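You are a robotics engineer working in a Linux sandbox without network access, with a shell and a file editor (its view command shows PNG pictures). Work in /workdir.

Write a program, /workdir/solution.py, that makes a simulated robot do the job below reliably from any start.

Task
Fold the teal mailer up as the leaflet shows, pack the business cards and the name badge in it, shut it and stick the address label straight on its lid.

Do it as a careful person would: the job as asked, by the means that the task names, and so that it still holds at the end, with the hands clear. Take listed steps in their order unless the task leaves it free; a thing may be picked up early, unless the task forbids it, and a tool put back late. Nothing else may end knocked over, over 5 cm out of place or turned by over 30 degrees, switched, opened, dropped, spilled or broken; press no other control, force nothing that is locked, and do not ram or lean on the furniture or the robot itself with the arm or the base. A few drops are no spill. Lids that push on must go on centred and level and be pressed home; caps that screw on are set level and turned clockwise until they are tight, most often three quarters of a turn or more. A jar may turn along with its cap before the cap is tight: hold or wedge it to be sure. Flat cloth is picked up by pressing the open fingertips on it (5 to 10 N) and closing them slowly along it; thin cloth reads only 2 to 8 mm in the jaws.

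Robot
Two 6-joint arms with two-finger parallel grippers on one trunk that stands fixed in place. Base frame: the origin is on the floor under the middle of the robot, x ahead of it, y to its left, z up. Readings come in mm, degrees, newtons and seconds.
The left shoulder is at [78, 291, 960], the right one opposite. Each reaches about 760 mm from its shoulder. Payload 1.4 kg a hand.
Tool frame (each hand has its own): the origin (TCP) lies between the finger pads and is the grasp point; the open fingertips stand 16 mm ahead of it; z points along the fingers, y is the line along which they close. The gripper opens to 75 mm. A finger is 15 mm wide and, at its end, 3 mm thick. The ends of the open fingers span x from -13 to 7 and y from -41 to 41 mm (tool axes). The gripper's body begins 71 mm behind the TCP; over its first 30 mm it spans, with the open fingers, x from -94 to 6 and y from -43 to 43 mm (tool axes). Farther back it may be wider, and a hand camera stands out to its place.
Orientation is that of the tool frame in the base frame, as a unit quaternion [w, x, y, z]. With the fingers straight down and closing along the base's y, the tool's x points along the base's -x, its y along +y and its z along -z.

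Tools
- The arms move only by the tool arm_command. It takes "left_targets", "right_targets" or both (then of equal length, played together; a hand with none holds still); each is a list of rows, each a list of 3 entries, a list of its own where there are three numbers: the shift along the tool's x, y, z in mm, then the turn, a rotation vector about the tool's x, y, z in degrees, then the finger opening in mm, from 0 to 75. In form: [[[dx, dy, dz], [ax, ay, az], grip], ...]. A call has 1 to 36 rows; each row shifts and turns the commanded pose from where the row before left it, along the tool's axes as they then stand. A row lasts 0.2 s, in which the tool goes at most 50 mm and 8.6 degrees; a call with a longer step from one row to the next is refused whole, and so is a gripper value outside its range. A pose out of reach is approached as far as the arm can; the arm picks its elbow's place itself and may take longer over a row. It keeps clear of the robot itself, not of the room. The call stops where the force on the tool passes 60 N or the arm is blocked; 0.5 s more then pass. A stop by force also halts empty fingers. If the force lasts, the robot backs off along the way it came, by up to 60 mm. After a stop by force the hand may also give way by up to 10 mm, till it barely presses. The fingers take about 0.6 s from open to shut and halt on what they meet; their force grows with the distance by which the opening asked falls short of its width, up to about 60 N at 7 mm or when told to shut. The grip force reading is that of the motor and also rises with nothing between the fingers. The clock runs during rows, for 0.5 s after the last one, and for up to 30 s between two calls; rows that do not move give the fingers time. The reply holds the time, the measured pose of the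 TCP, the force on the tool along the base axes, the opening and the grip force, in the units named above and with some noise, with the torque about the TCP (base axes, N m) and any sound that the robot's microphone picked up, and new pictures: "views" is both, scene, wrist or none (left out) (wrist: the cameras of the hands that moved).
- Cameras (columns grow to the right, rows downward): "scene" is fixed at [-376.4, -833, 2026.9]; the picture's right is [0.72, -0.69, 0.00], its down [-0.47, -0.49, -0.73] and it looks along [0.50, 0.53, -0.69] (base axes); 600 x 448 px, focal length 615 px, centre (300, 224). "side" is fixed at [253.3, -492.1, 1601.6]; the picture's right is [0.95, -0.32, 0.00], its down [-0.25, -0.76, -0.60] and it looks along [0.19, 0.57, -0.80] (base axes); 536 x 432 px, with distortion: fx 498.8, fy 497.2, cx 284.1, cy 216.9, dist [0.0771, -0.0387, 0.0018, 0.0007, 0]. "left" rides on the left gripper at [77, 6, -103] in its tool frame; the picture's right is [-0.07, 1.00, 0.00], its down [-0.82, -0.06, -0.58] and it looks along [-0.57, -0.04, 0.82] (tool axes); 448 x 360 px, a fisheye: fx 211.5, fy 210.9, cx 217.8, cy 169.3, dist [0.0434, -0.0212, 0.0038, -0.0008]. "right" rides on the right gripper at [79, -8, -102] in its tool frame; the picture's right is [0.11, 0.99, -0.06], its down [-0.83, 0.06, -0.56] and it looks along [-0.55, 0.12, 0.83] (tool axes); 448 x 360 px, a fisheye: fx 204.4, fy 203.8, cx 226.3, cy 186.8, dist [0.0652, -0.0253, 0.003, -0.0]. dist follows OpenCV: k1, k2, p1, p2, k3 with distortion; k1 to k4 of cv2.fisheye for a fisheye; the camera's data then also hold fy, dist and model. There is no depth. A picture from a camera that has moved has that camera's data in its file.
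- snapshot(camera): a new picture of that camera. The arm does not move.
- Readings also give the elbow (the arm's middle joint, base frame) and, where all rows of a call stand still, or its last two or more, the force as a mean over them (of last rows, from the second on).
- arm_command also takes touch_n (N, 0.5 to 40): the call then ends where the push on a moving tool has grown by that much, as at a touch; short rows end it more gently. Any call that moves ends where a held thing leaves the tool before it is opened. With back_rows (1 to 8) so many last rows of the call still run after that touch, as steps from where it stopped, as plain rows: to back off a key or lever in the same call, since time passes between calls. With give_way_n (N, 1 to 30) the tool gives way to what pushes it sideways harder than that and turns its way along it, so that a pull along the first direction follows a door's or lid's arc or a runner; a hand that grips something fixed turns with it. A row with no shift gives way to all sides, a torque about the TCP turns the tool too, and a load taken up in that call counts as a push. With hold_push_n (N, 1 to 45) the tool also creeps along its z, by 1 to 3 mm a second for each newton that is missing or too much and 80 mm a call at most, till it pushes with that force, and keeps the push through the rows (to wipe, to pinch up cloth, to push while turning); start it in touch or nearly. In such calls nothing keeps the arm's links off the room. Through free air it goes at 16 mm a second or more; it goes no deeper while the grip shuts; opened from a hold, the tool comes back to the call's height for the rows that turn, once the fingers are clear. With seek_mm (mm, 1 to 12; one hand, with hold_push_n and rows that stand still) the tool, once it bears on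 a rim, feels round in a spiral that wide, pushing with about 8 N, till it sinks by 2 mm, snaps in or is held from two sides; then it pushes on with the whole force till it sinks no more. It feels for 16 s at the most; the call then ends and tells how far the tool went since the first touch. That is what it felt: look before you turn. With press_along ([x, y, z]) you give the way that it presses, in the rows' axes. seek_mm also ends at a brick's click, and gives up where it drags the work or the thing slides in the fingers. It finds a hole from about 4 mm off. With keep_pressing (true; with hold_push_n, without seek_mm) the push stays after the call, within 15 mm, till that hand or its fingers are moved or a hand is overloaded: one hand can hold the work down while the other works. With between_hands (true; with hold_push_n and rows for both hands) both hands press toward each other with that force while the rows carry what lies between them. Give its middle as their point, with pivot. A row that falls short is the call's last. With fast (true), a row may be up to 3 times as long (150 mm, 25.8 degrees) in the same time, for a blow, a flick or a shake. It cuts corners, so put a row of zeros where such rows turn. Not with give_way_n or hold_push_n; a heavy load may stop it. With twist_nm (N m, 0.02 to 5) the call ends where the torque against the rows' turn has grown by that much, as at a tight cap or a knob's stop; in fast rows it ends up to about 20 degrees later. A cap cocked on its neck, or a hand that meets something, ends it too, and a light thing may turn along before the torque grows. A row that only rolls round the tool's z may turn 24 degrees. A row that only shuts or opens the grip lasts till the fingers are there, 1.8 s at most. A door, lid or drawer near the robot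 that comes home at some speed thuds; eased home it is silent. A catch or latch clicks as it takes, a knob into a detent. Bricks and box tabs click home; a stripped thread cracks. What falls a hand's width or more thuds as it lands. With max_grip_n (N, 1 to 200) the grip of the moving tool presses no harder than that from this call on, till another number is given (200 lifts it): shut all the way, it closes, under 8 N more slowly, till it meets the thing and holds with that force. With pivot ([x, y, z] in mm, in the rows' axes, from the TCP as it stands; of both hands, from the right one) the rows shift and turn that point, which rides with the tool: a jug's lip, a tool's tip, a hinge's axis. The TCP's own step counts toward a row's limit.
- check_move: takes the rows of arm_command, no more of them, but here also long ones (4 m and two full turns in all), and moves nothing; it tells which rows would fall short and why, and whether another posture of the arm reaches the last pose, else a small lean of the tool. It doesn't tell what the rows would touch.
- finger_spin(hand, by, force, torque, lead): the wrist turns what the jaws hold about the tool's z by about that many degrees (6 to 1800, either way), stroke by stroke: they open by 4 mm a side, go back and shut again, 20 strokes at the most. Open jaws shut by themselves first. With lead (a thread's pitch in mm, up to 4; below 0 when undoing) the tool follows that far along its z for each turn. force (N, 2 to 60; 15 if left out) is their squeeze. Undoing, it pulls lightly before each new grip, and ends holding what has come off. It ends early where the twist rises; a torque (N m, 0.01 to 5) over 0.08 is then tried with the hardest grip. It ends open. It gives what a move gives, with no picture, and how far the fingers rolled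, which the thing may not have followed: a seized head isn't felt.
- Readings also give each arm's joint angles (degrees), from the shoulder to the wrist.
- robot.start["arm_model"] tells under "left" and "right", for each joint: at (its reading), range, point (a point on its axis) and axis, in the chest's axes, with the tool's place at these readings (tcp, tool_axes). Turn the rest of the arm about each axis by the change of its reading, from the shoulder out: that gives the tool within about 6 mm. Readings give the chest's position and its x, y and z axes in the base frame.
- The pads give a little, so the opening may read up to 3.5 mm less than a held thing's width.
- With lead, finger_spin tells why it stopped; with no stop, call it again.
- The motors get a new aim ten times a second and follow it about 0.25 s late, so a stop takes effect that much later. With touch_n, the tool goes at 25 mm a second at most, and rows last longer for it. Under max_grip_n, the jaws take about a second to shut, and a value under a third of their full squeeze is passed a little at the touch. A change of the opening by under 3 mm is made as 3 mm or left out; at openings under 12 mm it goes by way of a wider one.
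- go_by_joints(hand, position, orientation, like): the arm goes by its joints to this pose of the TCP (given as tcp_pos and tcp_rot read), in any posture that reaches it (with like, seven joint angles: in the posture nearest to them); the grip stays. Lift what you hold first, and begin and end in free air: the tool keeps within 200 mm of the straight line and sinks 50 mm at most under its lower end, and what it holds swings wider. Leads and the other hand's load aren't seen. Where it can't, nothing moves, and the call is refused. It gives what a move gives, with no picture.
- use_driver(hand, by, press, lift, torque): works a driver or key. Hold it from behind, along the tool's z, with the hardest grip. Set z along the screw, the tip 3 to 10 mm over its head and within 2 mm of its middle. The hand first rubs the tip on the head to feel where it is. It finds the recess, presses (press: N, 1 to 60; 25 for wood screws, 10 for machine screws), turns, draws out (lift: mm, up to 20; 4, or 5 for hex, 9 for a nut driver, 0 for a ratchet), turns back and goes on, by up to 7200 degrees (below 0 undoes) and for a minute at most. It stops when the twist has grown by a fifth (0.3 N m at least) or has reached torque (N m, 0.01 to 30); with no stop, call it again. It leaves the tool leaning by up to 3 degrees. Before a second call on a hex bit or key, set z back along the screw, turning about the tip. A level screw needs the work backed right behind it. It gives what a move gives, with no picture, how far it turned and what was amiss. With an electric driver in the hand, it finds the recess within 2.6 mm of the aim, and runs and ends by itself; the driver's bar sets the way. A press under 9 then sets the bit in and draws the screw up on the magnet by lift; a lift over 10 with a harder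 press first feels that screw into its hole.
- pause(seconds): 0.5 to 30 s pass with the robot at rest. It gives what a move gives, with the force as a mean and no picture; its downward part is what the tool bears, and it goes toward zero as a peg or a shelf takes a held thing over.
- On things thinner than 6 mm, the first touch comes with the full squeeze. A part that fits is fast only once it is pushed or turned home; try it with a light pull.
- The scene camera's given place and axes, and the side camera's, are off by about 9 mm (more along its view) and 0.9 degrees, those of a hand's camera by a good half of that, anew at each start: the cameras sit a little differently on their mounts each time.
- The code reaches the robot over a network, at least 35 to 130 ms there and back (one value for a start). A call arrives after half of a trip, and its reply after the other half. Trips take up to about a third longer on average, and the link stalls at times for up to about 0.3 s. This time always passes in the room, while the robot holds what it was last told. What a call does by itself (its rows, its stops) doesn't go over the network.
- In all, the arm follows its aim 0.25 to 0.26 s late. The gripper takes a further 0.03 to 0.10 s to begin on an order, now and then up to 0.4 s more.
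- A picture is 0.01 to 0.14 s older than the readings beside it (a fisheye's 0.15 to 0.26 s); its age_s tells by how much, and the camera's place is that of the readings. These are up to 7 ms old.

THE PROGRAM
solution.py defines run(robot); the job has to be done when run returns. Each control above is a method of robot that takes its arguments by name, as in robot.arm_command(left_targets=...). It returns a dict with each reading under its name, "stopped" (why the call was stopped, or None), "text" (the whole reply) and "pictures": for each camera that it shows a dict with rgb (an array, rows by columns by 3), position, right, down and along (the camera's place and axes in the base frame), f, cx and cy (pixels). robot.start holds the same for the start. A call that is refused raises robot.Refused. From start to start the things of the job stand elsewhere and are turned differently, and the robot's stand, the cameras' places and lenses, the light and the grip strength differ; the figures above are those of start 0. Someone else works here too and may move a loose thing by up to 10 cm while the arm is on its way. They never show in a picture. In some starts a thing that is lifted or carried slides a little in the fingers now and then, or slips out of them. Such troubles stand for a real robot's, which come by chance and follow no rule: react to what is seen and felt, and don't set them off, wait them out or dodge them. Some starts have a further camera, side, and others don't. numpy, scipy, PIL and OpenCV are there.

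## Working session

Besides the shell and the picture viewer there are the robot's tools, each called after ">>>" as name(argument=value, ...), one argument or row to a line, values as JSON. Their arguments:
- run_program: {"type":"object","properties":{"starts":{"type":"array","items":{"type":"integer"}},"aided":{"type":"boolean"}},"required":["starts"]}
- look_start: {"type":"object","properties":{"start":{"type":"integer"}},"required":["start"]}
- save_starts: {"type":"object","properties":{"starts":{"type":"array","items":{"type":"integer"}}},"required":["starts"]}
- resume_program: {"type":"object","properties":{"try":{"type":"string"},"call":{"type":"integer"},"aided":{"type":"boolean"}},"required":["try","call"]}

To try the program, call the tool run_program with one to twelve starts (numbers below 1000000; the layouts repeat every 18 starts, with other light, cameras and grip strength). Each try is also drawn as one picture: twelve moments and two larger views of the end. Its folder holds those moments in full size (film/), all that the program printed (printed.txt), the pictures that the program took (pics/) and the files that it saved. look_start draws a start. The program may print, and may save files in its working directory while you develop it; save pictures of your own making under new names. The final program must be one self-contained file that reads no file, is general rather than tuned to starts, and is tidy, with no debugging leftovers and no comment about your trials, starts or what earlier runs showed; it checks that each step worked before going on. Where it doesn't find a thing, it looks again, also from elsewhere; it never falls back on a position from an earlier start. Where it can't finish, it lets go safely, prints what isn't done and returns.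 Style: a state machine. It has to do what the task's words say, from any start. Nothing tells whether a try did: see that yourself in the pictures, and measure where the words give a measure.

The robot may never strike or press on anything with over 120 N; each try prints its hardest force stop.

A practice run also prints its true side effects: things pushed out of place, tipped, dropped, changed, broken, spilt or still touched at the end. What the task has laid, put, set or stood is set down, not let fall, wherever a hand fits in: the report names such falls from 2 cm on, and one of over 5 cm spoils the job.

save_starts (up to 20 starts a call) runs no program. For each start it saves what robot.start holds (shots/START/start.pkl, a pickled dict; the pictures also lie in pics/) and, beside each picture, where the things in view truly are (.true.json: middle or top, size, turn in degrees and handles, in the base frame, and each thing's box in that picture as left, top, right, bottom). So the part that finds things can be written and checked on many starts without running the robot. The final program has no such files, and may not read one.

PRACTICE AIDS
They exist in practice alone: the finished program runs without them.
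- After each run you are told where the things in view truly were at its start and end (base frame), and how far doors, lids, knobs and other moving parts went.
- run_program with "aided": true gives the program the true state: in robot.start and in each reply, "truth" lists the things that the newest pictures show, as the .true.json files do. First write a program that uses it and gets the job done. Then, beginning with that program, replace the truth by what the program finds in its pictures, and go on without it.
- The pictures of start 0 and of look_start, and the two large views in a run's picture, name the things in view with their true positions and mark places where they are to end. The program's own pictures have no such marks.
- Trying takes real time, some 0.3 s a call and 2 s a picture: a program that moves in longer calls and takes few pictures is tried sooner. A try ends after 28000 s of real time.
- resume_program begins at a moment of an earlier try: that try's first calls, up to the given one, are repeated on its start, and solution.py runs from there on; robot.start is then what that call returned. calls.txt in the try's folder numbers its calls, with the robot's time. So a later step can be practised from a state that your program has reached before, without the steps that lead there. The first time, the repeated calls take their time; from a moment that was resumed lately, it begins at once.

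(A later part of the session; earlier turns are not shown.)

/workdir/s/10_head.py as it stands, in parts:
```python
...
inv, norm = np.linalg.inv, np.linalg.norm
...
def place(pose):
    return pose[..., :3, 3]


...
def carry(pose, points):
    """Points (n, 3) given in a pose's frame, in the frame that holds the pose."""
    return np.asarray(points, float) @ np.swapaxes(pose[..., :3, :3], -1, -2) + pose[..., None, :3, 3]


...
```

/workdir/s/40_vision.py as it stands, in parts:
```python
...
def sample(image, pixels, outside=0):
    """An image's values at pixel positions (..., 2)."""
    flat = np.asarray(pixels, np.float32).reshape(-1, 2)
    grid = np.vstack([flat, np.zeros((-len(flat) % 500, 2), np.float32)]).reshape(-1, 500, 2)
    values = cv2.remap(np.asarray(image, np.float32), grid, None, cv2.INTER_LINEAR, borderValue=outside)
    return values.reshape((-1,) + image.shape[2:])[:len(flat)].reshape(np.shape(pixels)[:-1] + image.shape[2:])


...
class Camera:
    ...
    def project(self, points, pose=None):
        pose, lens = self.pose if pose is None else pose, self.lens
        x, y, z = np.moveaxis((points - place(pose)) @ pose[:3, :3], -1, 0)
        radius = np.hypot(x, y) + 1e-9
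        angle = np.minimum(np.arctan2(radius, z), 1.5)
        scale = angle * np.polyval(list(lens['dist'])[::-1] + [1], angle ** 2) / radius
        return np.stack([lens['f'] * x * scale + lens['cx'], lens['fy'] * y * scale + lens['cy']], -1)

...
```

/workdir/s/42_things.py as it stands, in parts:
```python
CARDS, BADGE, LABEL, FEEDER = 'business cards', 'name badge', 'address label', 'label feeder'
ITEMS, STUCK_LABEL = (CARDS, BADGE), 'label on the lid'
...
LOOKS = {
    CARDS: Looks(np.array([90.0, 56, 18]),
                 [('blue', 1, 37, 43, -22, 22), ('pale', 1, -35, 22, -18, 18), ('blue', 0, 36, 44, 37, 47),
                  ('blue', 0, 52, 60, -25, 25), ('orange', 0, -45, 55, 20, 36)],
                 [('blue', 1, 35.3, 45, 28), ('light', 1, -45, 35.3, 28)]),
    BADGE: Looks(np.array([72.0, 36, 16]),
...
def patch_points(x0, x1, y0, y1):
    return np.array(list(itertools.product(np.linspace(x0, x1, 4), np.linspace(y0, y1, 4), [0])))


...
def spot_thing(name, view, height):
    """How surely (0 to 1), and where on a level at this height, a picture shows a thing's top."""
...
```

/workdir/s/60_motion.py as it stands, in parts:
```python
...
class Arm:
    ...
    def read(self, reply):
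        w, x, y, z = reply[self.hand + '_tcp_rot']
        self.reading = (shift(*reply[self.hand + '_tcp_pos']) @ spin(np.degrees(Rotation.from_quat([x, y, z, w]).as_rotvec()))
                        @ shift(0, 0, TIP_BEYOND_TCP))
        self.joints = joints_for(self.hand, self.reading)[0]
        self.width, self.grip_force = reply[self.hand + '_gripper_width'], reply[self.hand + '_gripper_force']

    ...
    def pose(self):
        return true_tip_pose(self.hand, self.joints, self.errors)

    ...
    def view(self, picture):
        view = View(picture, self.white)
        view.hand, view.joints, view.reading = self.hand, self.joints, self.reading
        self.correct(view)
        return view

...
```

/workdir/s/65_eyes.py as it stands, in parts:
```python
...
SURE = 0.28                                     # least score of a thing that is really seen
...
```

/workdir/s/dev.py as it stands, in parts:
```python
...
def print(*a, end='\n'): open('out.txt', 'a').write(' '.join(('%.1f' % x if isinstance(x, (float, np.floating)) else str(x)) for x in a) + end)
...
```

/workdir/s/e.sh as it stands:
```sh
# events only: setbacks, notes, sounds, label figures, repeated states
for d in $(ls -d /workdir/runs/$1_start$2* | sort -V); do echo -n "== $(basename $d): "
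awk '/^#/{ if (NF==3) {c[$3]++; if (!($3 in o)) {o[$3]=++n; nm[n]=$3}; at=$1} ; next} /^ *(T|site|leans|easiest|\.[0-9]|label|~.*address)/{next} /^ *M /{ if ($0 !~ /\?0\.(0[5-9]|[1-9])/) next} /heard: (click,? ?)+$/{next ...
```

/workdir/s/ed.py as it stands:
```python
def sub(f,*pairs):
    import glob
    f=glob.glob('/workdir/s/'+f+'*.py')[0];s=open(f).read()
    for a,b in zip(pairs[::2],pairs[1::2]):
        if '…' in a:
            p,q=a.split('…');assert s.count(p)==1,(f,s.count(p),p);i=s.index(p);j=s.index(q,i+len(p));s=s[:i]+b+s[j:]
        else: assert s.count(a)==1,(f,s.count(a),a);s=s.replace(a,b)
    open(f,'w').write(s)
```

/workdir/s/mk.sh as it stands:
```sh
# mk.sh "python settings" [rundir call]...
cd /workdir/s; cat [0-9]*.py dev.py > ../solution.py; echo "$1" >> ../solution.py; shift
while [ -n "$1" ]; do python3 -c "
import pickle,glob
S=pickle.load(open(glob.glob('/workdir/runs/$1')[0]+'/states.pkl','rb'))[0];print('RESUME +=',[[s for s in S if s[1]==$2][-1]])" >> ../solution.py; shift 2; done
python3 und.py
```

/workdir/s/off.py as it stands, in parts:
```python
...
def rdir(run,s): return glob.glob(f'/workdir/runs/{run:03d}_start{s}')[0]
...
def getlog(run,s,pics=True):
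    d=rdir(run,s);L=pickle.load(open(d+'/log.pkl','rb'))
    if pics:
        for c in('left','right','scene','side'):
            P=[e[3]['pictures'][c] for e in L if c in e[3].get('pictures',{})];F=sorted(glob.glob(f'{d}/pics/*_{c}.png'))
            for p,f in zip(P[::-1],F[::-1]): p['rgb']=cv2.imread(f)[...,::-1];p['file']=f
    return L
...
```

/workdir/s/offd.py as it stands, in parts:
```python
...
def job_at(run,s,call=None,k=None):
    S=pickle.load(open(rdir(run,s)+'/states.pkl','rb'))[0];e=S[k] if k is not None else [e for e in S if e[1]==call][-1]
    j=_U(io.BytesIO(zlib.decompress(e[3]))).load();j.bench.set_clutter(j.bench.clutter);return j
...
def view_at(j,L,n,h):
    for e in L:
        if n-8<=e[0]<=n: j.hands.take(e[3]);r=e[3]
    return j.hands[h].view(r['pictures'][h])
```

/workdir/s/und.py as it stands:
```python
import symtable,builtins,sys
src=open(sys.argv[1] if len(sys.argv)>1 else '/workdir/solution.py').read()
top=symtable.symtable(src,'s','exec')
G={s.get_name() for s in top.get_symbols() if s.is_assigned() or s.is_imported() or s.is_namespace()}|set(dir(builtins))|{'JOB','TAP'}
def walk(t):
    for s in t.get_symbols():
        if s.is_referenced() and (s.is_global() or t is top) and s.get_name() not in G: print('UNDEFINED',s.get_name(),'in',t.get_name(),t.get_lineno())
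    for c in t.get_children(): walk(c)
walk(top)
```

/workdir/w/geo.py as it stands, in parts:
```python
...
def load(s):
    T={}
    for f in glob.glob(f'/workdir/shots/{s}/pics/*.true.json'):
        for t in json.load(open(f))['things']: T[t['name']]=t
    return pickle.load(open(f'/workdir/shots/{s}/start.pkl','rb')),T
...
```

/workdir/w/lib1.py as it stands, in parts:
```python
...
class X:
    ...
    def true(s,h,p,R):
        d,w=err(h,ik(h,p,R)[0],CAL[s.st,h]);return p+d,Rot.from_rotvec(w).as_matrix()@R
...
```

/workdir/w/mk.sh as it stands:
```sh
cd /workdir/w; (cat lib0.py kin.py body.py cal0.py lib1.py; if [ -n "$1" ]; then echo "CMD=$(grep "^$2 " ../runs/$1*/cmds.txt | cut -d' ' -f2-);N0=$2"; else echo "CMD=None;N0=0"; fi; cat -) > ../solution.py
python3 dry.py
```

```bash
cd /workdir/s && python3 -c "
import json
d=json.load(open('/workdir/shots/203/pics/000_scene.true.json'))
T=[v for v in d.values() if isinstance(v,list)][0]
print([t for t in T if 'badge' in t['name']])"
```

```text
[{'name': 'name badge', 'centre': [328.0, -326.0, 761.0], 'size': [67.0, 33.0, 16.0], 'yaw': 157.0, 'tilt': 0, 'foot_top_z': [753.0, 769.0], 'box': [443, 177, 481, 203]}]
```

```bash
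cd /workdir/s && cat > /tmp/k.py <<'EOF'
exec(open('offd.py').read())
from multiprocessing import Pool
def one(a):
    run,s=a;S=pickle.load(open(rdir(run,s)+'/states.pkl','rb'))[0];j=job_at(run,s,k=1);L=getlog(run,s);o=[]
    for name in ITEMS:
        T=j.bench.things[name];good=[];bad=[0]
        for e in L:
            if e[0]<=S[1][1] and e[1]=='snapshot' and e[0]%3==0 or e[1]=='snapshot' and 72<e[0]<84:
                h=e[2]['camera'];v=view_at(j,L,e[0],h);sc,t=spot_thing(name,v,place(T.pose)[Z])
                (good if norm(place(t.pose-T.pose))<15 else bad).append(sc)
        o.append('%.2f: %.2f n%d bad %.2f'%(T.scale,max(good),sum(g>SURE for g in good),max(bad)))
    return s,o
with Pool(2) as p:
    for r in p.map(one,[(129,200),(129,201),(129,205),(129,210),(128,197),(128,185)]): print(*r)
EOF
time python3 /tmp/k.py; cat > /tmp/e.py <<'EOF'
from ed import sub
sub('42', "('orange', 1, -28, 28, 15, 17), ('orange', 0, -20, 20, -5, 5), ('orange', 1, 32, 35, -12, 12)", "('orange', 1, -28, 28, 14, 16), ('orange', 0, -20, 20, -5, 5), ('orange', 1, 31.5, 34, -12, 12)",
"def likeness(name, view, poses):", "def likeness(name, view, poses, scale=1.0):",
"    shares = [1 - np.abs(sample(tints[tint], view.project(carry(poses, patch_points(*area) * [1, mirror, 1])), 0.5) - wanted).mean(-1)\n              for tint, wanted, *area in LOOKS[name].patches for mirror in ((1, -1) if area[2] > 0 else (1,))]",
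"""    patches = [(tint, wanted, scale * patch_points(*area) * [1, mirror, 1])
               for tint, wanted, *area in LOOKS[name].patches for mirror in ((1, -1) if area[2] > 0 else (1,))]
    shares = [1 - np.abs(sample(tints[tint], view.project(carry(poses, points)), 0.5) - wanted).mean(-1) for tint, wanted, points in patches]""",
"finds.append((scores[best] * share ** 4, thing))", "finds.append((max(scores[best], likeness(name, view, thing.pose[None], thing.scale)[0]) * share ** 4, thing))")
EOF
PYTHONPATH=. python3 /tmp/e.py; python3 /tmp/k.py
```

```text
200 ['1.01: 0.85 n8 bad 0.07', '0.97: 0.85 n13 bad 0.00']
201 ['0.95: 0.94 n8 bad 0.01', '0.97: 0.71 n8 bad 0.00']
205 ['1.04: 0.96 n9 bad 0.07', '1.05: 0.70 n8 bad 0.04']
210 ['1.05: 0.88 n13 bad 0.03', '0.99: 0.85 n12 bad 0.00']
197 ['1.05: 0.91 n5 bad 0.01', '1.04: 0.77 n5 bad 0.04']
185 ['0.98: 0.85 n9 bad 0.01', '0.96: 0.93 n4 bad 0.01']
200 ['1.01: 0.96 n8 bad 0.07', '0.97: 0.99 n12 bad 0.01']
201 ['0.95: 0.99 n8 bad 0.01', '0.97: 0.68 n7 bad 0.00']
205 ['1.04: 0.97 n9 bad 0.07', '1.05: 0.75 n8 bad 0.03']
210 ['1.05: 0.88 n13 bad 0.03', '0.99: 0.95 n12 bad 0.01']
197 ['1.05: 0.93 n5 bad 0.01', '1.04: 0.83 n5 bad 0.03']
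185 ['0.98: 0.92 n10 bad 0.01', '0.96: 0.98 n4 bad 0.02']
real	0m26.300s
user	0m49.777s
sys	0m0.877s
```

```bash
cd /workdir/s && cat > /tmp/k2.py <<'EOF'
exec(open('offd.py').read())
j=job_at(129,200,467);L=getlog(129,200)
print([round(float(spot_thing(BADGE,view_at(j,L,n,'right'),place(j.bench.things[BADGE].pose)[Z])[0]),2) for n in (470,472,474,476,480,484,491)])
from multiprocessing import Pool
def one(a):
    run,s=a;S=pickle.load(open(rdir(run,s)+'/states.pkl','rb'))[0];j=job_at(run,s,k=1);L=getlog(run,s);o=[]
    for name in ITEMS+(LABEL,):
        T=j.bench.things[name];good=[0];bad=[0]
        for e in L:
            if e[1]=='snapshot' and (e[0]<=S[1][1] and e[0]%7==0 or e[0]<14 or 72<e[0]<84):
                h=e[2]['camera'];v=view_at(j,L,e[0],h);sc,t=spot_thing(name,v,place(T.pose)[Z])
                (good if norm(place(t.pose-T.pose))<15 else bad).append(sc)
        o.append('%.2f/%.2f'%(max(good),max(bad)))
    return s,*o
with Pool(2) as p:
    print(' | '.join(' '.join(map(str,r)) for r in p.map(one,[(127,s) for s in (4,6,8,9,11,13)]+[(129,s) for s in (198,199,203,212,213,215)]+[(128,190),(128,196)])))
EOF
python3 /tmp/k2.py
```

```text
[0.68, 0.87, 0.59, 0.36, 0.59, 0.65, 0.51]
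4 0.98/0.00 0.99/0.01 0.89/0.19 | 6 0.70/0.04 0.99/0.01 1.00/0.06 | 8 0.96/0.01 0.83/0.08 1.00/0.10 | 9 0.95/0.04 0.40/0.08 1.00/0.09 | 11 0.99/0.07 0.59/0.04 1.00/0.29 | 13 0.71/0.01 0.93/0.00 1.00/0.05 | 198 0.86/0.01 0.32/0.07 0.77/0.07 | 199 0.84/0.04 0.93/0.01 0.99/0.21 | 203 0.87/0.02 0.99/0.11 0.78/0.17 | 212 0.86/0.03 0.89/0.06 1.00/0.11 | 213 0.77/0.00 0.97/0.05 0.93/0.12 | 215 0.93/0.11 0.60/0.00 0.85/0.08 | 190 0.92/0.01 0.87/0.01 1.00/0.06 | 196 1.00/0.11 0.88/0.09 0.74/0.12
```

```bash
cd /workdir/s && cat > /tmp/e.py <<'EOF'
from ed import sub
sub('65', "self.spot(name, left[wide:] + right[wide:], top)):", "self.spot(name, left + right, top, SURE / 2)):",
"def spot(self, name, views, top):", "def spot(self, name, views, top, least=SURE):", "if score > SURE else", "if score > least else")
EOF
PYTHONPATH=. python3 /tmp/e.py; sh mk.sh "VERBOSE=0"; sed -i 's/|label|~/|label|g |~/' e.sh
```

```text
(no output)
```

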